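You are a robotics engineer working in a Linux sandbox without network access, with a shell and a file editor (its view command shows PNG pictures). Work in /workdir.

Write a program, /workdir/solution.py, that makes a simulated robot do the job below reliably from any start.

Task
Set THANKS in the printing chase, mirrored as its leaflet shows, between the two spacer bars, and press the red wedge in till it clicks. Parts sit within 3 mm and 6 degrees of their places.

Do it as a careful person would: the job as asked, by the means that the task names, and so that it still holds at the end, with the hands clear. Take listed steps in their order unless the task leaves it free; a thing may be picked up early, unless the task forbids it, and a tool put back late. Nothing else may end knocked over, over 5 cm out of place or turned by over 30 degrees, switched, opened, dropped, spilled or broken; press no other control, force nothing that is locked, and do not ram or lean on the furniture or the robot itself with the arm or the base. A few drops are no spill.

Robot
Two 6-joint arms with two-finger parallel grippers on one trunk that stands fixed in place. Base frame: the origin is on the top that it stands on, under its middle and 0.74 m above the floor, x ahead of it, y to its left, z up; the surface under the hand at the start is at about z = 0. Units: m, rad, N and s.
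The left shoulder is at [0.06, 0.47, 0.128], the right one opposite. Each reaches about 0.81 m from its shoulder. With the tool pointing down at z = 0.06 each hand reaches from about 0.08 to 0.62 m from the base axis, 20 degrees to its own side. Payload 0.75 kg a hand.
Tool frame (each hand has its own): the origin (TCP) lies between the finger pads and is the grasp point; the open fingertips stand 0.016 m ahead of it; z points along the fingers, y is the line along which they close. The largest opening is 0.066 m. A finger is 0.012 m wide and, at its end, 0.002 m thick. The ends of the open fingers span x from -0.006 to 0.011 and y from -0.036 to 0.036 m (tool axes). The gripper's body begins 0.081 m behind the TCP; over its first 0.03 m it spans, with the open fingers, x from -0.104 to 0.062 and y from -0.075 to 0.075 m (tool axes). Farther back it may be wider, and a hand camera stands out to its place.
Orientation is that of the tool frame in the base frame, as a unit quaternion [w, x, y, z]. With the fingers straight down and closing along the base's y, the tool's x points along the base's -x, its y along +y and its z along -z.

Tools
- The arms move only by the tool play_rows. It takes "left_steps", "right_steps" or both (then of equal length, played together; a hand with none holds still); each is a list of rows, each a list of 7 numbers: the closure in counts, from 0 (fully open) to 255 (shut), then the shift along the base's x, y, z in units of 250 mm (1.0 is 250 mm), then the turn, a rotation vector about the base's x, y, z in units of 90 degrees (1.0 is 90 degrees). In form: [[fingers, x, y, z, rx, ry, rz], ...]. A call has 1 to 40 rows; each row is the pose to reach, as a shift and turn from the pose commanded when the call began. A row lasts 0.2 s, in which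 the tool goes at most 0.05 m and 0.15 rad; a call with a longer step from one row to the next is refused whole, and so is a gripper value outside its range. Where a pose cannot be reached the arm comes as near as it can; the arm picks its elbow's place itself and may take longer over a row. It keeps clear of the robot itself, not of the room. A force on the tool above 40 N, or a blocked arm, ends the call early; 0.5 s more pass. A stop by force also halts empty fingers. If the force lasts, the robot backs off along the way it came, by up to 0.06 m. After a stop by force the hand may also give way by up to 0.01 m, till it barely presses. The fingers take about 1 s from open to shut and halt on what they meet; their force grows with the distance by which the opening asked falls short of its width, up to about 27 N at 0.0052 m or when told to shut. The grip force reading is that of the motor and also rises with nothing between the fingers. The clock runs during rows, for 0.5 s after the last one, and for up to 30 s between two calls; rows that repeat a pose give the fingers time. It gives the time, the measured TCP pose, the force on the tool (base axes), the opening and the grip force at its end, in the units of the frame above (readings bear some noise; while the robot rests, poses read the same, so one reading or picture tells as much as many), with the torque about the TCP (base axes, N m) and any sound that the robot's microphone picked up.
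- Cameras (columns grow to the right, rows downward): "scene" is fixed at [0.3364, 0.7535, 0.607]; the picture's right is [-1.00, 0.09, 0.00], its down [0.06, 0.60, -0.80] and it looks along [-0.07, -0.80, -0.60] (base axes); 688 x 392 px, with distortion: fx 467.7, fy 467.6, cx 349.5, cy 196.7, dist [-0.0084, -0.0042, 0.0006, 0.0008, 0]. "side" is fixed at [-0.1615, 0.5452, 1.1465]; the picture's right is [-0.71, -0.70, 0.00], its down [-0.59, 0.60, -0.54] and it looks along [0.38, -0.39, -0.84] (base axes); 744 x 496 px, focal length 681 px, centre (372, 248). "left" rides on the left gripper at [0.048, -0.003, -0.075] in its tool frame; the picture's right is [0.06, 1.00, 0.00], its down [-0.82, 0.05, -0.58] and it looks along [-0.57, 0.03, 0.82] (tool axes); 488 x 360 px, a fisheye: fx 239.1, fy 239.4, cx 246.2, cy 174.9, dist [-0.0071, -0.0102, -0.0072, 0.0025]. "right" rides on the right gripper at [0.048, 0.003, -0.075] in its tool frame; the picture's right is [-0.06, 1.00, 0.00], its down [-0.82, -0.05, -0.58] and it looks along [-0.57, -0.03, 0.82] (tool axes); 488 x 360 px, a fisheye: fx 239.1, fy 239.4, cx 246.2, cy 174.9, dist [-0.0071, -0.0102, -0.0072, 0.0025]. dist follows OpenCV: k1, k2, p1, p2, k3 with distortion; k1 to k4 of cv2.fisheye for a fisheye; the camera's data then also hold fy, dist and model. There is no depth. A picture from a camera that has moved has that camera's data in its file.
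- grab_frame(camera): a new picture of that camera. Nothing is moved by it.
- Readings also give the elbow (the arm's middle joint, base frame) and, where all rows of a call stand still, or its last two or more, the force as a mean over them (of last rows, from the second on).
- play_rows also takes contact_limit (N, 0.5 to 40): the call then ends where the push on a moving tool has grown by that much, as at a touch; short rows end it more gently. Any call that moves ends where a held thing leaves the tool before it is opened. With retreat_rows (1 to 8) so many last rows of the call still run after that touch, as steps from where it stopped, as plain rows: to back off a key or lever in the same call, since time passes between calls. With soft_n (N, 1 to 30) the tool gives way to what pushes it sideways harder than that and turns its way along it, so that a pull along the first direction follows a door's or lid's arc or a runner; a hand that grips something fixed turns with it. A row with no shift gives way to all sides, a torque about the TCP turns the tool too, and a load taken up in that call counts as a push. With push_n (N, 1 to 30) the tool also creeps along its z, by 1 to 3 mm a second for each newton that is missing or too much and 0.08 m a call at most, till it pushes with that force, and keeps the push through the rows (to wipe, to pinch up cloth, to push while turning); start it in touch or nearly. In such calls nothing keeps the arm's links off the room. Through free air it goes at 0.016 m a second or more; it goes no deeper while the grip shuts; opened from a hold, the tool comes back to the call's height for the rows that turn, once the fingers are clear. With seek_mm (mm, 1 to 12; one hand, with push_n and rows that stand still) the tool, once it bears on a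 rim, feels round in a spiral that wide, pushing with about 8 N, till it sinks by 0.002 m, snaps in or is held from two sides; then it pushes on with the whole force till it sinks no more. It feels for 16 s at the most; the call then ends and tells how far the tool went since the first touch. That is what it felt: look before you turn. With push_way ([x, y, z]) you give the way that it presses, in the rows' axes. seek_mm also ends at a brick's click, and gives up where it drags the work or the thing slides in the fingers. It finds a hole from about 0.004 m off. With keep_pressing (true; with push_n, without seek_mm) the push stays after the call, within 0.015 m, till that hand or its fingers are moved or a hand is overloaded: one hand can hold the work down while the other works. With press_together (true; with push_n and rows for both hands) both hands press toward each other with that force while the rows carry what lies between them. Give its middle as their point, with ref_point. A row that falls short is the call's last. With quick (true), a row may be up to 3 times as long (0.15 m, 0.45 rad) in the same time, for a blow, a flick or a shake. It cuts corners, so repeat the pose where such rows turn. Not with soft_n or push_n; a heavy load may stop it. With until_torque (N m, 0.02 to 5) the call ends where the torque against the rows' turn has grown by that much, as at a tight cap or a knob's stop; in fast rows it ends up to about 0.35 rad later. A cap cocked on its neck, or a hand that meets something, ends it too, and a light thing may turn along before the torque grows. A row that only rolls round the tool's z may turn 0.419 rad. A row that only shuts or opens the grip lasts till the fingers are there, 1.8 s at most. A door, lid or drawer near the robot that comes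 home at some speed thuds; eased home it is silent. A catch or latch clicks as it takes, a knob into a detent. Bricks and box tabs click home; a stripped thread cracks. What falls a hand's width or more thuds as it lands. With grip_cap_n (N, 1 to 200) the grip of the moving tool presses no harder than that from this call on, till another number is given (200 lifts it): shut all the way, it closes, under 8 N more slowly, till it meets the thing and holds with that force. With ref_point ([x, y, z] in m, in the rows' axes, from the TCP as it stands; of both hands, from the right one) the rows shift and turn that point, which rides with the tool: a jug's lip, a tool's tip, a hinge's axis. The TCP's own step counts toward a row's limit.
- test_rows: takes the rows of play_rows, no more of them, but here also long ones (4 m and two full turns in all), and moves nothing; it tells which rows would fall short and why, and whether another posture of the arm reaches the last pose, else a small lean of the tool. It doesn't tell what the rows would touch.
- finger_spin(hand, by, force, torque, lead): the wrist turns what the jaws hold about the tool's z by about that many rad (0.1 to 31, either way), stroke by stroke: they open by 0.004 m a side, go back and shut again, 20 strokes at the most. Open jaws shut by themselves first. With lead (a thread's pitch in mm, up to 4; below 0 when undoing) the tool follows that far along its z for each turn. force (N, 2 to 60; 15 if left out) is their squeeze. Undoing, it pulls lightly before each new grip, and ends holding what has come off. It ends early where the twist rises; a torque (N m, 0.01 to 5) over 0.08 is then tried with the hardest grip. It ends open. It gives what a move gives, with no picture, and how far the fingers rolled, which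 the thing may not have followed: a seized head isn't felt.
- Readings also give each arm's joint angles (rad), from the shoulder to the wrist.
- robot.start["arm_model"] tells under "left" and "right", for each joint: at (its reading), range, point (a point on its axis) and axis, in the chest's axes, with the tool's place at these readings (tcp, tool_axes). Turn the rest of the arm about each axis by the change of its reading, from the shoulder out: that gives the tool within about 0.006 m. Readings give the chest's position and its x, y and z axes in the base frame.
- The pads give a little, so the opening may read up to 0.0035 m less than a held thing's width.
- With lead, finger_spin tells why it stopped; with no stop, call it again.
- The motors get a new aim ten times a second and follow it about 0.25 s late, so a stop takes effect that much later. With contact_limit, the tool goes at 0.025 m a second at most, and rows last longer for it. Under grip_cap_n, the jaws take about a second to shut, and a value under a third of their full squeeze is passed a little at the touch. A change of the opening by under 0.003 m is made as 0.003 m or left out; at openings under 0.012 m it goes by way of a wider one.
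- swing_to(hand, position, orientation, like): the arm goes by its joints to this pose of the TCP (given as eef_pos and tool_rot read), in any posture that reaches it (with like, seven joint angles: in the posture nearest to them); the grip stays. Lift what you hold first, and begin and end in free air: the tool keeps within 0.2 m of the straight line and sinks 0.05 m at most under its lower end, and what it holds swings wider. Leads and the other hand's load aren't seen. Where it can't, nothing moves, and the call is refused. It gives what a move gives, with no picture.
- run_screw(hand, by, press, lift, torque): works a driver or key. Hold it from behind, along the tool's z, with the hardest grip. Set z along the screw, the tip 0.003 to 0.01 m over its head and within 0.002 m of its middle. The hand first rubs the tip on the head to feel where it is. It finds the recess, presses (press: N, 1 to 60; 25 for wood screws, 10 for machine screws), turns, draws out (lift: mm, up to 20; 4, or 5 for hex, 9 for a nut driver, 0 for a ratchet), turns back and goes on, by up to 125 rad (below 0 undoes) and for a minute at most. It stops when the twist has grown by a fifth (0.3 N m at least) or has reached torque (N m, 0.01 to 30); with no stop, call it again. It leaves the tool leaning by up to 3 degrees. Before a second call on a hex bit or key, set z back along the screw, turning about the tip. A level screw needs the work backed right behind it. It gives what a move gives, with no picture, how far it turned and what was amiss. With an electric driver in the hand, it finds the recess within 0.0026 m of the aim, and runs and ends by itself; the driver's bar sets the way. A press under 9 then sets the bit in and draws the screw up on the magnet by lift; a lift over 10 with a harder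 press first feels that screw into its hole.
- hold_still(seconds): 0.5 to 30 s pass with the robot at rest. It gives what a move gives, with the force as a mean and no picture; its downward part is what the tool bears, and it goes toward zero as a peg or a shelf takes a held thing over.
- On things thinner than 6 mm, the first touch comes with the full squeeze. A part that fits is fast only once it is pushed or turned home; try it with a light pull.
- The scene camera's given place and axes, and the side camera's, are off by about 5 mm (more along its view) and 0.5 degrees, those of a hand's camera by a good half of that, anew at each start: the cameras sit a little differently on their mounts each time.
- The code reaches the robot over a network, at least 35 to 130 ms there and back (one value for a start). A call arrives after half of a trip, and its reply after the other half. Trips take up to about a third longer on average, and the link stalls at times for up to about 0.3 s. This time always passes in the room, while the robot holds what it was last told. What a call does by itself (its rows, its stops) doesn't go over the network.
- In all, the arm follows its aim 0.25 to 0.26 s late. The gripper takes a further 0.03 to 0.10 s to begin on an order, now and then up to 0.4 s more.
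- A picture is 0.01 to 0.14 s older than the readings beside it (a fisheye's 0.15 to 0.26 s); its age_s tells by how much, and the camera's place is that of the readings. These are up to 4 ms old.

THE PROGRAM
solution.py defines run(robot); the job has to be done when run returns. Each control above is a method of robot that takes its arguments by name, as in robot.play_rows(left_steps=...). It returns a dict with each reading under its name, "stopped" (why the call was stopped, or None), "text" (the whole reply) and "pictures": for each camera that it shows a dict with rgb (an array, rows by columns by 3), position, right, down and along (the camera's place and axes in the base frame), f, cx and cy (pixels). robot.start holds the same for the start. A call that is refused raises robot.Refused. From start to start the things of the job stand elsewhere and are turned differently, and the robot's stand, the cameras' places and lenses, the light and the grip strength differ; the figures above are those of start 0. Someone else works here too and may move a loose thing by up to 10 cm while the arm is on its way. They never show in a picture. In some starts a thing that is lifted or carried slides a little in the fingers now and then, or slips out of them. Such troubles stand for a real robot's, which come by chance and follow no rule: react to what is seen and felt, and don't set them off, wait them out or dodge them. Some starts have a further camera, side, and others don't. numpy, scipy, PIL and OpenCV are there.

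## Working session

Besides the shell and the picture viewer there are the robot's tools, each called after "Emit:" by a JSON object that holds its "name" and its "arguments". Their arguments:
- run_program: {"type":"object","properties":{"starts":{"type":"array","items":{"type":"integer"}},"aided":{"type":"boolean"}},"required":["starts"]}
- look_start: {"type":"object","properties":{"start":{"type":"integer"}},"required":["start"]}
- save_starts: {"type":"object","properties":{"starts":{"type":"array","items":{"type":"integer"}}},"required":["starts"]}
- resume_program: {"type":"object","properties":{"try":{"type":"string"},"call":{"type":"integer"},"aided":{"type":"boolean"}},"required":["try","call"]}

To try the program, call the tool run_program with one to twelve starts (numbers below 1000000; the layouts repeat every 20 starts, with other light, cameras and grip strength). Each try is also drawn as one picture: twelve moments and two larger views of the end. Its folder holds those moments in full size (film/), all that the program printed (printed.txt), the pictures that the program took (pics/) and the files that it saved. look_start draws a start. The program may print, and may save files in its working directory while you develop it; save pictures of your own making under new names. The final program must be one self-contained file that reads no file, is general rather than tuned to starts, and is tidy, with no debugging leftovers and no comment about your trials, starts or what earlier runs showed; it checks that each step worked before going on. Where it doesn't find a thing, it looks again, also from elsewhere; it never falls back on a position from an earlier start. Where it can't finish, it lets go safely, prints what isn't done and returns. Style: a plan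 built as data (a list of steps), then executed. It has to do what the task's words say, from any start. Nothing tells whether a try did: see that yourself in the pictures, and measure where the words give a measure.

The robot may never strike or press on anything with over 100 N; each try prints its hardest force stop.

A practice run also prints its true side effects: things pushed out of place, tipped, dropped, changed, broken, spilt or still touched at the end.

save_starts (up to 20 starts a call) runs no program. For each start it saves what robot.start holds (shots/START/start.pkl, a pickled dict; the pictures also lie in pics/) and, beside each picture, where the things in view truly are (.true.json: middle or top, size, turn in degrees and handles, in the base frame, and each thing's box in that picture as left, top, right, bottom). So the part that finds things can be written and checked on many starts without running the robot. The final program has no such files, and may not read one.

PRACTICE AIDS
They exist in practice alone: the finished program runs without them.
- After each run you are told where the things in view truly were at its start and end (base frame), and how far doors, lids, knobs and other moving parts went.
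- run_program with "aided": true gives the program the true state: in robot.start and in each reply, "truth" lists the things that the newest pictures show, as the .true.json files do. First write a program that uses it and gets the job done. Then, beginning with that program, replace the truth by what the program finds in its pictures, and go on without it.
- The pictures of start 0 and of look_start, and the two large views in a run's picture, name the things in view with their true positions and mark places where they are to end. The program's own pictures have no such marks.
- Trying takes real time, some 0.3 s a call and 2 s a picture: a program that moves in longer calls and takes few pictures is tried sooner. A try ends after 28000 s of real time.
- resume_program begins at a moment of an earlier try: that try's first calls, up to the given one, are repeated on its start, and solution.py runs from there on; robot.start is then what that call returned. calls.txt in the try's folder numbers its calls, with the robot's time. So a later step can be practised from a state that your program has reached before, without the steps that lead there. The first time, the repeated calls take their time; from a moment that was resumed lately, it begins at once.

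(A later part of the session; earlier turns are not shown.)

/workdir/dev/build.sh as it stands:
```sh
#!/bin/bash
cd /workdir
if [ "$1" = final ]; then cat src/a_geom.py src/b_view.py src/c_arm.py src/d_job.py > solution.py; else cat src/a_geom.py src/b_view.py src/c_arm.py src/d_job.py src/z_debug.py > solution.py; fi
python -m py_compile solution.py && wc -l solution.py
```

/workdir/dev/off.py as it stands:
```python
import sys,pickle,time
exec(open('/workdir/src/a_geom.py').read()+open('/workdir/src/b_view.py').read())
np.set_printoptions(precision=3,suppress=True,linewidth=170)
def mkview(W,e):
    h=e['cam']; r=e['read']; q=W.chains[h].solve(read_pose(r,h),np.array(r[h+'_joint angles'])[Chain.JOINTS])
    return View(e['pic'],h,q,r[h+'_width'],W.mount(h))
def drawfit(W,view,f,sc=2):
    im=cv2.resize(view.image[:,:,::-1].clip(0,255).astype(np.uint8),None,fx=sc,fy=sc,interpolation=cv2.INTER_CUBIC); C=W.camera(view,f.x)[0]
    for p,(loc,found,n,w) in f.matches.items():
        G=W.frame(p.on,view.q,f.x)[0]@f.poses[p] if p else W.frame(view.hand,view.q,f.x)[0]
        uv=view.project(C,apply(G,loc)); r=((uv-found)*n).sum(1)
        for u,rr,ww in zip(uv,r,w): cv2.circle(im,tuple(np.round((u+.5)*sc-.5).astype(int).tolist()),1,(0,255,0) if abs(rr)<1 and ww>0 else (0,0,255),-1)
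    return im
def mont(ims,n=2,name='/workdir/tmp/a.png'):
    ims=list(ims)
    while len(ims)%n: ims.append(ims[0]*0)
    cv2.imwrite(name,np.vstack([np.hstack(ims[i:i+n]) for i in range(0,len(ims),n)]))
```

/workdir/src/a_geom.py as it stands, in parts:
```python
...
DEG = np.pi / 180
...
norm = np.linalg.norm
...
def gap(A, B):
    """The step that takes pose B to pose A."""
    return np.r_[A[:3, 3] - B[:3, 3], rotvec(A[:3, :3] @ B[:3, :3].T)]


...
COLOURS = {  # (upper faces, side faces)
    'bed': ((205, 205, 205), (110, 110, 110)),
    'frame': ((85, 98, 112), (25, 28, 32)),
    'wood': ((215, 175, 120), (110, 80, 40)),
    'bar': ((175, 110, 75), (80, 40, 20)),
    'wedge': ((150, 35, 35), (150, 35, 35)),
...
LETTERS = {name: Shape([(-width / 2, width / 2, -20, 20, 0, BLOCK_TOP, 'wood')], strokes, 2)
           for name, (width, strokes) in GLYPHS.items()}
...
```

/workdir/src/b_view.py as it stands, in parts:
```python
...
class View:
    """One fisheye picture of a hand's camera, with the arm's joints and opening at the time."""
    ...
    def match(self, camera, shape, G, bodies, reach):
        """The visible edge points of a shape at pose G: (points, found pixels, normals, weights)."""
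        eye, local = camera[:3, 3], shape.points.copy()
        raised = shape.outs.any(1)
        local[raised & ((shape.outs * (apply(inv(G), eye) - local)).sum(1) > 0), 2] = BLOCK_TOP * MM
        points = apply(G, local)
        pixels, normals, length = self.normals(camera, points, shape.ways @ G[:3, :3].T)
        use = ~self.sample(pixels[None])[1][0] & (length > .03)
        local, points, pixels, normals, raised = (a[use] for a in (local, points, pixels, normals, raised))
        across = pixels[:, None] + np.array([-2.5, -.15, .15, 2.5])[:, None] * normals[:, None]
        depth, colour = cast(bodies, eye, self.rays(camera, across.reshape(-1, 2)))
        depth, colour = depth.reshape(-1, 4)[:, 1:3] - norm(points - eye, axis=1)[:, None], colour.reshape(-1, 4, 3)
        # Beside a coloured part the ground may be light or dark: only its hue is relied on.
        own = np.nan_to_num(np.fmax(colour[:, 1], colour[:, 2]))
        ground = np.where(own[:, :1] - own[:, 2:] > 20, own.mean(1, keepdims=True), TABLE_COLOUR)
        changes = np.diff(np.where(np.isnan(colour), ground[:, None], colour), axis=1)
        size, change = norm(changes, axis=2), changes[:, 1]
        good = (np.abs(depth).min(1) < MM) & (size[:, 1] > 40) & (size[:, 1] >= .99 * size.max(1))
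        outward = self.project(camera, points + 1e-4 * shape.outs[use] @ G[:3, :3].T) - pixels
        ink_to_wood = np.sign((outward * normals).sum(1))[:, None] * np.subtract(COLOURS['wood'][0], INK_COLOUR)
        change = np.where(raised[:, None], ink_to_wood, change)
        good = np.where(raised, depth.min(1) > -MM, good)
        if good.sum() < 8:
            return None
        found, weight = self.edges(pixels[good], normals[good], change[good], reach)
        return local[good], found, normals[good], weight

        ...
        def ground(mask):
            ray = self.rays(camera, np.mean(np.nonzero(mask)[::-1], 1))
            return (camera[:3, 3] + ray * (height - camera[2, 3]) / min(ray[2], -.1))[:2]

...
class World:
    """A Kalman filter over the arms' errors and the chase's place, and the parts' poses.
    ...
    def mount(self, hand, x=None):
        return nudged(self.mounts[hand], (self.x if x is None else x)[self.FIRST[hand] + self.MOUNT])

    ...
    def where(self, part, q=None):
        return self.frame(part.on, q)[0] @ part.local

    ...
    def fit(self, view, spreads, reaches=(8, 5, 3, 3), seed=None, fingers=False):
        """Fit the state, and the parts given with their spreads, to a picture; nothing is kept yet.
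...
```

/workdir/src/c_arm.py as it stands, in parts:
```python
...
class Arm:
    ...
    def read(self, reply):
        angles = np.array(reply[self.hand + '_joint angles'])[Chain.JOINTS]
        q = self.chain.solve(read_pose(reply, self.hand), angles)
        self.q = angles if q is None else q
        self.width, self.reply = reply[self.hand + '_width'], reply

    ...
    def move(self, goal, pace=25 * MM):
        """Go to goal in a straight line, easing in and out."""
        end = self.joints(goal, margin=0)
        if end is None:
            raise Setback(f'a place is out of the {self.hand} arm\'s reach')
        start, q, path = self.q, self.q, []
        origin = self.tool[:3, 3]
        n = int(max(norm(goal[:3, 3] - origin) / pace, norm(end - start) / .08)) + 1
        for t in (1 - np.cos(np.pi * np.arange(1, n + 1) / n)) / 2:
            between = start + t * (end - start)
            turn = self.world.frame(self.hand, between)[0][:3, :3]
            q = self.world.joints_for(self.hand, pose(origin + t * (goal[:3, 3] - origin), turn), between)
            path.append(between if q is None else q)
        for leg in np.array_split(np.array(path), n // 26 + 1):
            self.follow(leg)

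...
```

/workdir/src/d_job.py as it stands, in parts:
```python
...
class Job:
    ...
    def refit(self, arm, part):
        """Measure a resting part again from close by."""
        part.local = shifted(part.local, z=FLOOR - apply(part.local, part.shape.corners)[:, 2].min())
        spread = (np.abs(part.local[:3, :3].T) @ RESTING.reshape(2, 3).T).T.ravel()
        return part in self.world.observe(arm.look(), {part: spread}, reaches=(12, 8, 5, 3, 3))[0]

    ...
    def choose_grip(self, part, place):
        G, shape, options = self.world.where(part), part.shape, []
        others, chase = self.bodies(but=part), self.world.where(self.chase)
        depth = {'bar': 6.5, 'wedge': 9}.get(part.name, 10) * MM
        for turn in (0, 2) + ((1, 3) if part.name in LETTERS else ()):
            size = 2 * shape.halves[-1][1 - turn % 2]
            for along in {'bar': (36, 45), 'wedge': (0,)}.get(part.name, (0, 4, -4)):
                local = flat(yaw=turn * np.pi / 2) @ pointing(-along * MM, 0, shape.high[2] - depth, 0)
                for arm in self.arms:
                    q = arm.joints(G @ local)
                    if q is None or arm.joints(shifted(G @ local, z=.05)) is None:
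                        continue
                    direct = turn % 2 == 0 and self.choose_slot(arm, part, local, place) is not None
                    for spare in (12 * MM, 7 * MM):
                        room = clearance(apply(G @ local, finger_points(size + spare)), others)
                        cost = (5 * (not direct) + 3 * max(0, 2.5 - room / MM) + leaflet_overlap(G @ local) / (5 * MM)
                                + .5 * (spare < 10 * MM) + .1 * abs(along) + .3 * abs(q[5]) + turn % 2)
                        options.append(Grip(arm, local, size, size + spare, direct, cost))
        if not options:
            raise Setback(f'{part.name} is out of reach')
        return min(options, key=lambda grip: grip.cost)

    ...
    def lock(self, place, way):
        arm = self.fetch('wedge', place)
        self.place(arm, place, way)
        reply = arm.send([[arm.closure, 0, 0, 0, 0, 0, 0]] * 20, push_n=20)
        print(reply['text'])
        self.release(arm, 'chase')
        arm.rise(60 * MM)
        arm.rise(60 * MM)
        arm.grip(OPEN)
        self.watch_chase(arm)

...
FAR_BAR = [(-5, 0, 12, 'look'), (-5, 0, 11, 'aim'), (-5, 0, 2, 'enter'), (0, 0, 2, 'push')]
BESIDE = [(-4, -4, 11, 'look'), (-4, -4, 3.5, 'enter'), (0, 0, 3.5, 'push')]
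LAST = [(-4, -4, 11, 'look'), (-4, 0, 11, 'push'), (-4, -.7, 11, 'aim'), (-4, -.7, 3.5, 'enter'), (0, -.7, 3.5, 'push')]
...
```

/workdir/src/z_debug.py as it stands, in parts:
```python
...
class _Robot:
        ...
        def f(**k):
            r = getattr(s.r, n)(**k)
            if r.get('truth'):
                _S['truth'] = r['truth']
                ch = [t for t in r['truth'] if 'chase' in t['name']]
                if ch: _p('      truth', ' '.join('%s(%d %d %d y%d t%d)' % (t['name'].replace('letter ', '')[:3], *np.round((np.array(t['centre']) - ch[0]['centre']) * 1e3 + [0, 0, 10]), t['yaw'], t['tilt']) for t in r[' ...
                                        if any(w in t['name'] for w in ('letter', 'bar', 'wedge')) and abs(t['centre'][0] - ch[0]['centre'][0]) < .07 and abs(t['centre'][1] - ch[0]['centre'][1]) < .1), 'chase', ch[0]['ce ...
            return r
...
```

View /workdir/tmp/a.png

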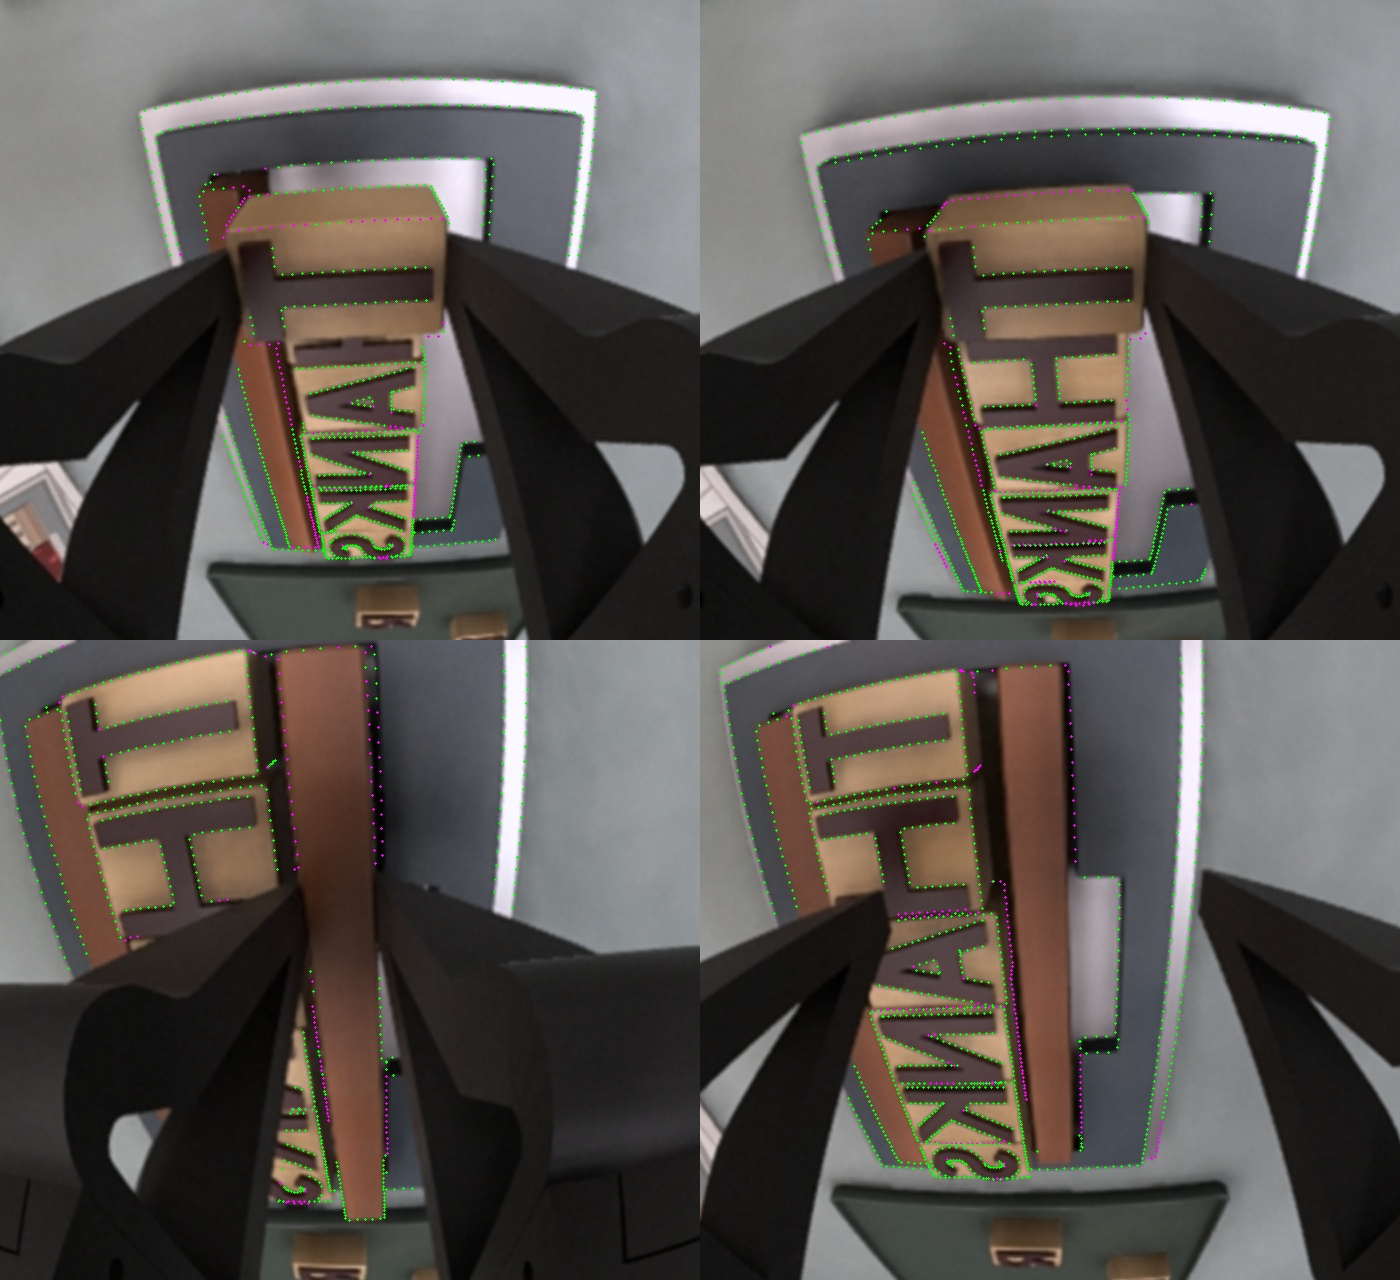

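```bash
cd /workdir; python - <<'E'
s=open('src/c_arm.py').read()
s=s.replace("norm(end - start) / .08)) + 1","np.abs(end - start).sum() / .14, norm(gap(goal, self.tool)[3:]) / .065)) + 1")
open('src/c_arm.py','w').write(s)
s=open('src/d_job.py').read()
s=s.replace("{'bar': 6.5, 'wedge': 9}.get(part.name, 10)","{'bar': 6.5, 'wedge': 9}.get(part.name, 7.5)")
s=s.replace("3.5, 'enter'","4, 'enter'").replace("3.5, 'push'","4, 'push'")
s=s.replace("print(reply['text'])","print(reply['text'][:700])")
open('src/d_job.py','w').write(s)
s=open('src/b_view.py').read()
s=s.replace("""        changes = np.diff(np.where(np.isnan(colour), ground[:, None], colour), axis=1)""","""        unsure = np.isnan(colour) | (colour == COLOURS['bed'][0]) & (own[:, :1] - own[:, 2:] > 20)[:, None]
        changes = np.diff(np.where(unsure, ground[:, None], colour), axis=1)""")
open('src/b_view.py','w').write(s)
E
cat > dev/refit.py <<'E'
# re-run the logged fits of runs with the current vision code: python dev/refit.py RUN...
exec(open('/workdir/dev/off.py').read())
def load(run):
    L=pickle.load(open(f'/workdir/runs/{run}/log.pkl','rb')); return L,World(L['start'])
def restore(W,v,f):
    W.x,W.P=f['x'].copy(),f['P'].copy(); sp={}
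    for p,(n,on,loc,s) in zip(W.parts+[W.chase],f['parts']):
        p.on,p.local=on,loc.copy()
        if s is not None: sp[p]=s
    return View(v['pic'],v['hand'],v['q'],v['width'],W.mount(v['hand'])),sp
if __name__=='__main__' and len(sys.argv)>1 and sys.argv[0].endswith('refit.py'):
    Q=collections.defaultdict(list)
    for run in sys.argv[1:]:
        L,W=load(run)
        for i,v in enumerate(L['views']):
            if 'fits' not in v: continue
            view,sp=restore(W,v,v['fits'][0]); f=W.fit(view,sp,**v['fits'][0]['k'])
            for p,q in f.quality.items():
                if p and len(f.matches[p][0])>25:
                    Q[('letter' if p.name in LETTERS else p.name,'held' if p.on==view.hand else p.on)].append((q,np.arccos(min(1,abs(f.poses[p][2,2])))/DEG,i))
    for k,a in sorted(Q.items()):
        a=np.array(a); print(k,len(a),'q pct 0/10/50',np.percentile(a[:,0],[0,10,50]),'tilt 50/100',np.percentile(a[:,1],[50,100]),'worst',a[np.argsort(a[:,0])[:4],2].astype(int))
E
python dev/refit.py 014_start19; dev/build.sh
```

```text
('bar', 'chase') 23 q pct 0/10/50 [0.333 0.537 0.671] tilt 50/100 [0.161 0.291] worst [74 35 43 36]
('bar', 'held') 4 q pct 0/10/50 [0.616 0.695 0.892] tilt 50/100 [1.091 1.704] worst [73 72 22 23]
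('bar', 'table') 8 q pct 0/10/50 [0.695 0.892 1.   ] tilt 50/100 [0.153 0.388] worst [18 19 18 19]
('chase', 'chase') 43 q pct 0/10/50 [0.771 0.818 0.959] tilt 50/100 [0. 0.] worst [73 64 56 40]
('letter', 'chase') 68 q pct 0/10/50 [0.518 0.719 0.847] tilt 50/100 [0.168 0.356] worst [67 73 74 52]
('letter', 'held') 17 q pct 0/10/50 [0.688 0.7   0.758] tilt 50/100 [0.587 2.831] worst [67 64 27 68]
('letter', 'table') 33 q pct 0/10/50 [0.747 0.81  0.929] tilt 50/100 [0.056 0.269] worst [31 47 55 58]
('wedge', 'table') 1 q pct 0/10/50 [0.651 0.651 0.651] tilt 50/100 [0.085 0.085] worst [19]
1145 solution.py
```

Emit:
{"name": "run_program", "arguments": {"starts": [19,0,1,3], "aided": true}}

```text
start 19: the program ran to its end; ended at 724 s after 412 calls; force stops 0; side effects: type quoin is still touched; picture: runs/015_start19/film.png
truly, at the start (base frame, m): letter s block middle [0.34, 0.221, 0.016], turned -92.0 degrees; letter k block middle [0.269, 0.221, 0.016], turned -87.0 degrees; letter n block middle [0.411, 0.16, 0.016], turned -92.0 degrees; letter a block middle [0.411, 0.221, 0.016], turned -88.0 degrees; letter h block middle [0.34, 0.16, 0.016], turned -87.0 degrees; letter t block middle [0.269, 0.099, 0.016], turned -88.0 degrees; spacer bar middle [0.345, -0.283, 0.012], turned -2.0 degrees; spacer bar middle [0.343, -0.329, 0.012], turned -2.0 degrees; locking wedge middle [0.341, -0.377, 0.021], turned -2.0 degrees; letter r block middle [0.34, 0.099, 0.016], turned -94.0 degrees; letter e block middle [0.269, 0.16, 0.016], turned -94.0 degrees; printing chase middle [0.34, -0.09, 0.01], turned -90.0 degrees; type tray middle [0.34, 0.16, 0.006], turned -90.0 degrees; spacer tray middle [0.343, -0.331, 0.006], turned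 -92.0 degrees; type leaflet middle [0.613, -0.12, 0.133], turned -89.0 degrees
truly, at the end (base frame, m): letter s block middle [0.348, -0.016, 0.024], turned -90.0 degrees; letter k block middle [0.348, -0.044, 0.024], turned -90.0 degrees; letter n block middle [0.348, -0.075, 0.024], turned -90.0 degrees; letter a block middle [0.348, -0.104, 0.024], turned -90.0 degrees; letter h block middle [0.35, -0.134, 0.024], turned -90.0 degrees; letter t block middle [0.35, -0.163, 0.024], turned -90.0 degrees; spacer bar middle [0.378, -0.09, 0.02], turned 90.0 degrees; spacer bar middle [0.321, -0.089, 0.02], turned 90.0 degrees; locking wedge middle [0.301, -0.097, 0.052], turned 90.0 degrees; printing chase middle [0.34, -0.09, 0.01], turned -90.0 degrees; letter r block middle [0.34, 0.099, 0.016], turned -94.0 degrees; letter e block middle [0.269, 0.16, 0.016], turned -94.0 degrees; spacer tray middle [0.343, -0.331, 0.006], turned -92.0 degrees; type tray middle [0.34, 0.16, 0.006], turned -90.0 degrees; type leaflet middle [0.613, -0.12, 0.133], turned -89.0 degrees
wedge was missed
wedge did not go in

start 0: the program ran to its end; ended at 660 s after 383 calls; force stops 0; side effects: none; picture: runs/015_start0/film.png
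truly, at the start (base frame, m): letter s block middle [0.347, 0.294, 0.016], turned 79.0 degrees; letter k block middle [0.279, 0.327, 0.016], turned 161.0 degrees; letter n block middle [0.411, 0.26, 0.016], turned -92.0 degrees; letter a block middle [0.411, 0.321, 0.016], turned -88.0 degrees; letter h block middle [0.412, 0.203, 0.016], turned -15.0 degrees; letter t block middle [0.269, 0.199, 0.016], turned -88.0 degrees; spacer bar middle [0.429, -0.173, 0.012], turned 7.0 degrees; spacer bar middle [0.435, -0.219, 0.012], turned 7.0 degrees; locking wedge middle [0.44, -0.267, 0.021], turned 7.0 degrees; letter r block middle [0.34, 0.199, 0.016], turned -94.0 degrees; letter e block middle [0.269, 0.26, 0.016], turned -94.0 degrees; printing chase middle [0.34, 0.01, 0.01], turned -90.0 degrees; type tray middle [0.34, 0.26, 0.006], turned -90.0 degrees; spacer tray middle [0.435, -0.221, 0.006], turned -83.0 degrees; type leaflet middle [0.594, 0.119, 0.133], turned -87.0 degrees; folded cream t-shirt middle [0.305, -0.455, 0.031], turned -89.0 degrees
truly, at the end (base frame, m): letter s block middle [0.347, 0.084, 0.024], turned 90.0 degrees; letter k block middle [0.348, 0.056, 0.024], turned -90.0 degrees; letter n block middle [0.348, 0.025, 0.024], turned -90.0 degrees; letter a block middle [0.348, -0.004, 0.024], turned -90.0 degrees; letter h block middle [0.35, -0.034, 0.024], turned -90.0 degrees; letter t block middle [0.35, -0.062, 0.024], turned -90.0 degrees; spacer bar middle [0.378, 0.011, 0.02], turned 90.0 degrees; spacer bar middle [0.316, 0.01, 0.02], turned 90.0 degrees; locking wedge middle [0.442, -0.272, 0.021], turned 7.0 degrees; spacer tray middle [0.435, -0.221, 0.006], turned -83.0 degrees; letter e block middle [0.269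, 0.26, 0.016], turned -94.0 degrees; folded cream t-shirt middle [0.315, -0.451, 0.01], turned -91.0 degrees; type tray middle [0.34, 0.26, 0.006], turned -90.0 degrees; folded cream t-shirt middle [0.305, -0.455, 0.031], turned -89.0 degrees; letter r block middle [0.34, 0.199, 0.016], turned -94.0 degrees; printing chase middle [0.34, 0.01, 0.01], turned -90.0 degrees
wedge was missed
wedge was missed
wedge was missed
wedge was missed

start 1: the program ran to its end; ended at 481 s after 273 calls; force stops 0; side effects: type bar1 is still touched; picture: runs/015_start1/film.png
truly, at the start (base frame, m): letter s block middle [0.335, 0.308, 0.016], turned -107.0 degrees; letter k block middle [0.278, 0.333, 0.016], turned -97.0 degrees; letter n block middle [0.326, 0.253, 0.016], turned -106.0 degrees; letter a block middle [0.42, 0.252, 0.016], turned -176.0 degrees; letter h block middle [0.397, 0.18, 0.016], turned -92.0 degrees; letter t block middle [0.196, 0.059, 0.012], turned -158.0 degrees; spacer bar middle [0.338, -0.161, 0.012], turned -3.0 degrees; spacer bar middle [0.336, -0.207, 0.012], turned -3.0 degrees; locking wedge middle [0.333, -0.255, 0.021], turned -3.0 degrees; printing chase middle [0.34, 0.01, 0.01], turned -90.0 degrees; letter r block middle [0.34, 0.199, 0.016], turned -94.0 degrees; letter e block middle [0.269, 0.26, 0.016], turned -94.0 degrees; type tray middle [0.34, 0.26, 0.006], turned -90.0 degrees; spacer tray middle [0.335, -0.209, 0.006], turned -93.0 degrees; type leaflet middle [0.6, 0.036, 0.133], turned -82.0 degrees
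truly, at the end (base frame, m): letter s block middle [0.347, 0.084, 0.024], turned -90.0 degrees; letter k block middle [0.349, 0.056, 0.024], turned -90.0 degrees; letter n block middle [0.346, 0.025, 0.024], turned -90.0 degrees; letter a block middle [0.349, -0.004, 0.024], turned -90.0 degrees; letter h block middle [0.35, -0.034, 0.024], turned 90.0 degrees; letter t block middle [0.348, -0.062, 0.024], turned -90.0 degrees; spacer bar middle [0.377, 0.011, 0.02], turned 90.0 degrees; spacer bar middle [0.314, 0.007, 0.043], turned 90.0 degrees; locking wedge middle [0.333, -0.255, 0.021], turned -3.0 degrees; printing chase middle [0.34, 0.01, 0.01], turned -90.0 degrees; letter e block middle [0.269, 0.26, 0.016], turned -94.0 degrees; spacer tray middle [0.335, -0.209, 0.006], turned -93.0 degrees; type tray middle [0.34, 0.26, 0.006], turned -90.0 degrees; letter r block middle [0.34, 0.199, 0.016], turned -94.0 degrees; type leaflet middle [0.6, 0.036, 0.133], turned -82.0 degrees; folded cream t-shirt middle [0.315, -0.451, 0.01], turned -91.0 degrees
N has moved
H has moved
bar did not go in

start 3: the program ran to its end; ended at 635 s after 347 calls; force stops 0; side effects: none; picture: runs/015_start3/film.png
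truly, at the start (base frame, m): letter s block middle [0.432, 0.138, 0.012], turned 179.0 degrees; letter k block middle [0.253, 0.311, 0.016], turned -85.0 degrees; letter n block middle [0.412, 0.22, 0.016], turned 138.0 degrees; letter a block middle [0.348, 0.317, 0.016], turned 106.0 degrees; letter h block middle [0.413, 0.317, 0.016], turned -21.0 degrees; letter t block middle [0.269, 0.199, 0.016], turned -88.0 degrees; spacer bar middle [0.326, -0.158, 0.012], turned -7.0 degrees; spacer bar middle [0.32, -0.204, 0.012], turned -7.0 degrees; locking wedge middle [0.315, -0.252, 0.021], turned -7.0 degrees; letter r block middle [0.34, 0.199, 0.016], turned -94.0 degrees; printing chase middle [0.34, 0.01, 0.01], turned -90.0 degrees; letter e block middle [0.269, 0.26, 0.016], turned -94.0 degrees; type tray middle [0.34, 0.26, 0.006], turned -90.0 degrees; spacer tray middle [0.32, -0.206, 0.006], turned -97.0 degrees; type leaflet middle [0.6, -0.024, 0.133], turned -93.0 degrees; truffle tray middle [0.607, -0.106, 0.566], turned -90.0 degrees
truly, at the end (base frame, m): letter s block middle [0.348, 0.084, 0.024], turned 90.0 degrees; letter k block middle [0.348, 0.056, 0.024], turned -90.0 degrees; letter n block middle [0.349, 0.025, 0.024], turned 90.0 degrees; letter a block middle [0.35, -0.004, 0.024], turned -90.0 degrees; letter h block middle [0.35, -0.035, 0.024], turned 90.0 degrees; letter t block middle [0.348, -0.063, 0.024], turned -90.0 degrees; spacer bar middle [0.377, 0.01, 0.02], turned 90.0 degrees; spacer bar middle [0.316, 0.01, 0.02], turned 90.0 degrees; locking wedge middle [0.314, -0.251, 0.021], turned -7.0 degrees; spacer tray middle [0.32, -0.206, 0.006], turned -97.0 degrees; letter e block middle [0.269, 0.261, 0.016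], turned -94.0 degrees; folded cream t-shirt middle [0.315, -0.451, 0.01], turned -91.0 degrees; folded cream t-shirt middle [0.305, -0.455, 0.031], turned -89.0 degrees; type tray middle [0.34, 0.261, 0.006], turned -90.0 degrees; letter r block middle [0.34, 0.2, 0.016], turned -94.0 degrees; printing chase middle [0.34, 0.01, 0.01], turned -90.0 degrees
wedge has moved
wedge has moved
wedge was missed
wedge was missed
```

```bash
cd /workdir; awk '/> pick \(.wedge/{f=1} f' runs/015_start19/dbg.txt | awk '/truth/{if($0==last)next; last=$0; sub(/.*t b\([^)]*\)/,"   T:")} {print}' | sed -e 's/  */ /g' -e 's/\[ /[/g' | sed -E 's/[SKNAHT] [01]\.[0-9]+\/[0-9]+ \([^)]*\) \| //g' | cut -c1-250 | head -90
```

```text
> pick ('wedge', '(342.0 -378.0 0.7 y-1.9 t0.1)', 'right', '(3.6 0.0 41.0 y180.0 t0.0)', np.float64(0.026000000000000002), True, np.float64(0.1))
 T: spa(38 0 20 y90 t0) spa(-24 -1 20 y89 t0) chase [0.34, -0.09, 0.01] -90.0
 c362 still 0 {} w 66.1 0.1 (314.7 -125.0 64.7 y-89.4 t0.8) [0.7 1.8 -0.4]
 c363 mv r 25 (347.1 -377.3 84.6 y178.3 t0.6) err [1.47 0.73 2.89] [-0.21 -0.44 0.26] F [4.3 1.6 -0.5] w 66.1
 c364 v75 wedge 0.77/128 (341.7 -377.1 -0.4 y-2.2 t0.4)
 c365 still 155 {} w 25.9 0.1 (347.4 -377.3 84.9 y178.0 t0.4) [5.7 2.2 -0.7]
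 c366 mv r 4 (344.7 -377.2 54.3 y177.8 t0.4) err [-0.68 -0.2 -1.26] [0.11 0.25 0.04] F [1.3 -0.3 2.2] w 25.9
 c367 v76 wedge 0.73/137 (342.9 -377.5 0.5 y-2.5 t0.6)
 c368 mv r 1 (344.7 -377.7 53.6 y177.8 t0.6) err [-1.85 -0.53 -1.9 ] [0.09 0.23 0.3 ] F [-3.9 -2.6 1.1] w 25.9
 c369 mv r 1 (344.7 -377.3 53.2 y177.8 t0.7) err [-1.85 -0.13 -2.31] [-0.11 0.12 0. ] F [-4.9 -2. -0.7] w 25.9
 c370 mv r 1 (345.7 -377.1 54.9 y177.8 t1.0) err [-0.84 0.1 -0.6 ] [0.02 0.34 0.01] F [-5.8 -2. -0.6] w 25.9
 c371 mv r 3 (348.7 -377.3 42.0 y177.4 t0.8) err [2.2 -0.08 0.46] [-0.19 0.03 -0.08] F [1.9 0.2 2.3] w 25.9
 c372 mv r 1 (348.1 -376.4 44.1 y177.3 t0.8) err [1.53 0.8 2.58] [0.31 -0.82 -0.11] F [6.6 0.7 -0.9] w 25.9
 c373 mv r 1 (345.9 -377.6 39.5 y177.3 t0.7) err [-0.6 -0.37 -2.05] [0.05 0.36 -0.21] F [-0.9 1. 1.9] w 25.9
 c374 mv r 1 (346.5 -377.2 41.5 y177.3 t0.4) err [0.02 0.03 -0.03] [0.1 -0.35 0. ] F [1.8 0. -3.3] w 25.9
 c375 still 255 {} w 18.9 31.7 (345.1 -377.9 41.8 y177.3 t0.8) [-1. -0.3 -0.1]
 c376 still 155 {} w 25.9 0.0 (346.1 -377.6 42.3 y177.3 t0.6) [2.1 1.2 -3.4]
> locate wedge
 c377 mv r 3 (344.3 -378.2 64.6 y177.3 t0.7) err [-1.83 -0.67 -1.34] [-0.05 0.1 -0.04] F [-0.4 0.2 -4.4] w 25.9
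 c378 mv r 13 (329.2 -372.7 116.3 y-136.4 t0.4) err [-0.79 0.21 0.97] [-0.06 0.01 -0.02] F [-1.3 -0.3 -5. ] w 25.9
 c379 mv r 13 (350.1 -368.3 162.6 y-90.4 t0.4) err [0.12 -0.69 -3.37] [-0.02 0.37 -0.36] F [-4.4 -1.4 -2.7] w 25.9
 c380 v77 wedge 0.73/86 (340.8 -377.4 0.7 y-2.5 t0.1)
> pick ('wedge', '(340.8 -377.4 0.7 y-2.5 t0.1)', 'right', '(3.6 0.0 41.0 y180.0 t0.0)', np.float64(0.026000000000000002), True, np.float64(0.1))
 c381 still 0 {} w 65.9 0.2 (350.7 -368.1 163.0 y-90.4 t0.4) [0.2 -0.5 -0.2]
 c382 mv r 13 (331.6 -371.1 126.3 y-136.3 t0.3) err [1.57 1.69 4. ] [0.14 -0.52 0.17] F [5.2 0.9 -0.1] w 65.9
 c383 mv r 13 (344.5 -378.5 80.6 y177.7 t0.7) err [0.09 -1.05 -1.11] [-0.02 0.64 0.19] F [-0.3 0.9 2.6] w 65.9
 c384 v78 wedge 0.77/128 (341.2 -377.6 -0.2 y-2.5 t0.4)
 c385 still 155 {} w 25.9 0.1 (345.0 -378.3 80.6 y177.7 t0.6) [0.9 0.5 2.1]
 c386 mv r 4 (345.1 -376.8 56.1 y177.6 t0.6) err [0.21 0.7 0.31] [-0. 0.46 0.06] F [1.9 -0.6 2.5] w 25.9
 c387 v79 wedge 0.72/127 (342.3 -377.6 0.6 y-2.4 t0.7)
 c388 mv r 4 (345.0 -376.8 41.5 y177.4 t0.8) err [-0.85 0.41 -0.12] [-0.1 0.2 -0.13] F [0.8 -0.9 2.4] w 25.9
 c389 mv r 1 (345.2 -377.6 40.1 y177.4 t0.9) err [-0.66 -0.4 -1.53] [-0.12 0.01 -0. ] F [-3.3 0.1 0.6] w 25.9
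 c390 mv r 1 (344.9 -377.9 40.2 y177.4 t0.9) err [-0.96 -0.68 -1.43] [0.01 0.23 0. ] F [-4.8 -0.9 0.1] w 25.9
 c391 mv r 1 (346.9 -377.1 43.7 y177.7 t0.9) err [1.07 0.09 2.1 ] [-0.02 -0.49 0.1 ] F [0.9 -0.2 -2.9] w 25.9
 c392 still 255 {} w 13.0 30.7 (348.5 -376.9 45.1 y177.7 t1.1) [1.1 1.6 0. ]
 c393 mv r 6 (348.0 -377.3 90.0 y177.6 t1.3) err [-0.46 -0.41 -0.66] [0. -0.15 -0.08] F [-0.2 0.2 -4.5] w 13.0
> place ('wedge', 'right')
 T: spa(38 0 20 y90 t0) spa(-24 -1 20 y89 t0) loc(-42 -4 66 y90 t1) chase [0.34, -0.09, 0.01] -90.0
 c394 mv r 25 (298.6 -87.0 88.7 y-89.8 t0.8) err [0.3 -1.98 -1.79] [-0.21 0.15 0. ] F [-3. -7.5 -0.8] w 13.0
 c395 v80 bar 0.29/58 (-23.8 -0.6 12.0 y89.7 t0.0) | bar 1.00/44 (38.4 0.2 11.2 y90.1 t0.2) | chase 0.95/97 [341.44 -91.15 0.11] | wedge 0.83/60 (3.5 -0.1 45.3 y-179.6 t4.4) =(-41.6 0.3 43.6 y89.7 t4.8)
 c395 v80 bar 1.00/43 (38.4 0.2 11.2 y90.1 t0.2) | chase 0.92/100 [341.41 -91.14 0.11] | wedge 0.85/59 (3.5 -0.1 45.2 y-179.6 t4.4) =(-41.6 0.2 43.6 y89.7 t4.8)
 T: spa(38 0 20 y90 t0) spa(-24 -1 20 y89 t0) loc(-41 -3 46 y90 t5) chase [0.34, -0.09, 0.01] -90.0
 c396 mv r 5 (298.3 -84.5 68.4 y-89.6 t4.2) err [0.52 -0.17 0.59] [0.13 0.06 0.05] F [-2.2 -6. 0. ] w 13.0
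 c397 v81 bar 0.50/72 (-23.5 -0.7 12.0 y89.4 t0.1) | bar 1.00/41 (38.3 0.2 11.2 y90.1 t0.2) | chase 1.00/88 [341.51 -91.16 0.07] | wedge 0.71/73 (3.0 0.3 46.0 y-180.0 t5.5) =(-41.1 -0.3 23.0 y90.5 t1.3)
 c397 v81 bar 0.98/41 (38.2 0.2 11.2 y90.1 t0.2) | chase 1.00/85 [341.5 -91.14 0.08] | wedge 0.73/70 (3.0 0.3 45.9 y-180.0 t5.5) =(-41.1 -0.3 23.1 y90.5 t1.3)
 T: spa(38 0 20 y90 t0) spa(-19 -1 20 y90 t0) loc(-33 -2 47 y90 t7) chase [0.34, -0.09, 0.01] -90.0
 c398 mv r 3 (306.9 -82.7 69.0 y-89.9 t5.3) err [-1.3 1.38 0.55] [0.06 0.26 0.16] F [-5.1 -7.4 -0.2] w 13.0
 T: spa(38 0 20 y90 t0) spa(-19 -1 20 y90 t0) loc(-32 -3 48 y90 t7) chase [0.34, -0.09, 0.01] -90.0
 c399 mv r 1 (308.2 -83.1 69.1 y-89.7 t5.6) err [0.09 1.06 0.62] [-0.25 -0.23 0.17] F [-2.4 -1.8 1.7] w 13.0
 T: spa(38 0 20 y90 t0) spa(-19 -1 20 y90 t0) loc(-31 -3 48 y90 t7) chase [0.34, -0.09, 0.01] -90.0
 c400 mv r 1 (308.8 -83.8 69.3 y-89.5 t5.6) err [1.19 0.37 0.82] [0. 0. 0.16] F [2.3 3.9 -2.2] w 13.0
 T: spa(38 0 20 y90 t0) spa(-19 -1 20 y90 t0) loc(-30 -2 47 y90 t7) chase [0.34, -0.09, 0.01] -90.0
 c401 mv r 1 (309.8 -83.3 69.0 y-90.2 t5.1) err [2.11 0.87 0.55] [0.38 -0.09 -0.15] F [4.4 7.1 -1. ] w 13.0
 T: spa(38 0 20 y90 t0) spa(-19 -1 20 y90 t0) loc(-31 -3 47 y90 t6) chase [0.34, -0.09, 0.01] -90.0
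 c402 mv r 1 (309.3 -84.2 69.0 y-90.2 t5.1) err [1.6 -0.04 0.56] [0. -0. -0.] F [5.2 8.5 -1.5] w 13.0
 c403 v82 bar 0.55/58 (-22.8 -0.6 11.9 y87.0 t0.0) | bar 1.00/38 (38.3 0.2 11.2 y90.3 t0.2) | chase 0.91/111 [341.47 -91.29 -0.08] | wedge 0.79/70 (2.5 0.4 46.5 y179.9 t6.0) =(-29.8 -0.1 23.5 y90.2 t0.9)
 c403 v82 bar 1.00/38 (38.3 0.2 11.2 y90.2 t0.2) | chase 0.89/112 [341.53 -91.3 -0.04] | wedge 0.79/70 (2.5 0.4 46.5 y179.9 t6.0) =(-29.8 -0.1 23.4 y90.1 t0.9)
 c403 v82 bar 1.00/38 (38.3 0.2 11.2 y90.2 t0.2) | chase 0.89/112 [341.52 -91.3 -0.04] | wedge 0.79/70 (2.5 0.4 46.5 y179.9 t6.0) =(-29.8 -0.1 23.4 y90.1 t0.9)
 T: spa(38 0 20 y90 t0) spa(-20 -1 20 y90 t5) loc(-32 -4 48 y89 t7) chase [0.34, -0.09, 0.01] -90.0
 c404 mv r 1 (308.1 -84.7 69.4 y-90.2 t5.8) err [0.95 -0.48 0.87] [0.38 -0.4 0.14] F [-3.7 -7.4 0.4] w 13.0
 T: spa(38 0 20 y90 t0) spa(-20 -1 21 y90 t9) loc(-33 -4 48 y89 t7) chase [0.34, -0.09, 0.01] -90.0
 c405 mv r 1 (306.9 -84.2 69.3 y-90.4 t6.1) err [-0.25 0.04 0.76] [-0.1 0.09 -0.12] F [-2.8 -7.6 2.6] w 13.0
 T: spa(38 0 20 y90 t0) spa(-19 0 20 y90 t1) loc(-31 -1 47 y89 t7) chase [0.34, -0.09, 0.01] -90.0
 c406 mv r 3 (308.4 -82.4 68.4 y-90.4 t5.6) err [1.28 1.81 7.37] [0.62 -0.49 -0.01] F [0.7 1.7 13.8] w 13.0
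 c407 mv r 3 (308.4 -81.6 68.3 y-90.4 t5.6) err [1.29 2.61 7.27] [0.77 -0.66 -0. ] F [0.8 0.5 13.8] w 13.0
 T: spa(38 0 20 y90 t0) spa(-19 1 20 y90 t1) loc(-31 0 46 y89 t4) chase [0.34, -0.09, 0.01] -90.0
 c408 mv r 3 (308.6 -81.6 67.3 y-90.4 t5.4) err [1.5 1.1 6.28] [1.01 -0.75 -0. ] F [1.8 1.4 15.7] w 13.0
 T: spa(38 0 20 y90 t0) spa(-19 1 20 y90 t1) loc(-31 0 45 y89 t4) chase [0.34, -0.09, 0.01] -90.0
 c409 mv r 3 (308.5 -81.5 67.0 y-90.6 t5.3) err [1.4 4.21 5.99] [1.1 -0.67 -0.17] F [0.8 3.8 16.6] w 13.0
 c410 mv r 3 (308.8 -81.3 66.8 y-90.4 t5.4) err [0.2 2.91 5.79] [0.94 -0.5 -0.01] F [-4. -3.8 16.5] w 13.0
 T: spa(38 0 20 y90 t0) spa(-19 1 20 y90 t2) loc(-31 0 45 y89 t3) chase [0.34, -0.09, 0.01] -90.0
 c411 mv r 3 (308.4 -81.5 66.4 y-90.1 t5.4) err [2.8 2.71 5.38] [0.85 -0.4 0.31] F [1.3 2.1 19.4] w 13.0
 T: spa(38 0 20 y90 t0) spa(-19 1 20 y90 t0) loc(-39 -7 52 y90 t4) chase [0.34, -0.09, 0.01] -90.0
 c412 mv r 4 (300.7 -87.8 74.0 y-89.7 t7.6) err [-7.75 -6.33 -18.59] [-2.73 1.39 0.26] F [-0.5 0.8 -4.1] w 13.0
```

```bash
cd /workdir; python - <<'E'
import cv2,numpy as np,pickle
L=pickle.load(open('runs/015_start19/log.pkl','rb'))
raw=lambda i:cv2.resize(L['views'][i]['pic']['rgb'][:,:,::-1],None,fx=2,fy=2,interpolation=cv2.INTER_CUBIC)
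ims=[]
for i in (75,76,80):
    ims+=[cv2.resize(a[20:420,300:700],None,fx=1.3,fy=1.3) for a in (raw(i),cv2.imread('runs/015_start19/v%03d.jpg'%i))]
cv2.imwrite('tmp/a.png',np.vstack([np.hstack(ims[0::2]),np.hstack(ims[1::2])]))
E
```

```text
(no output)
```

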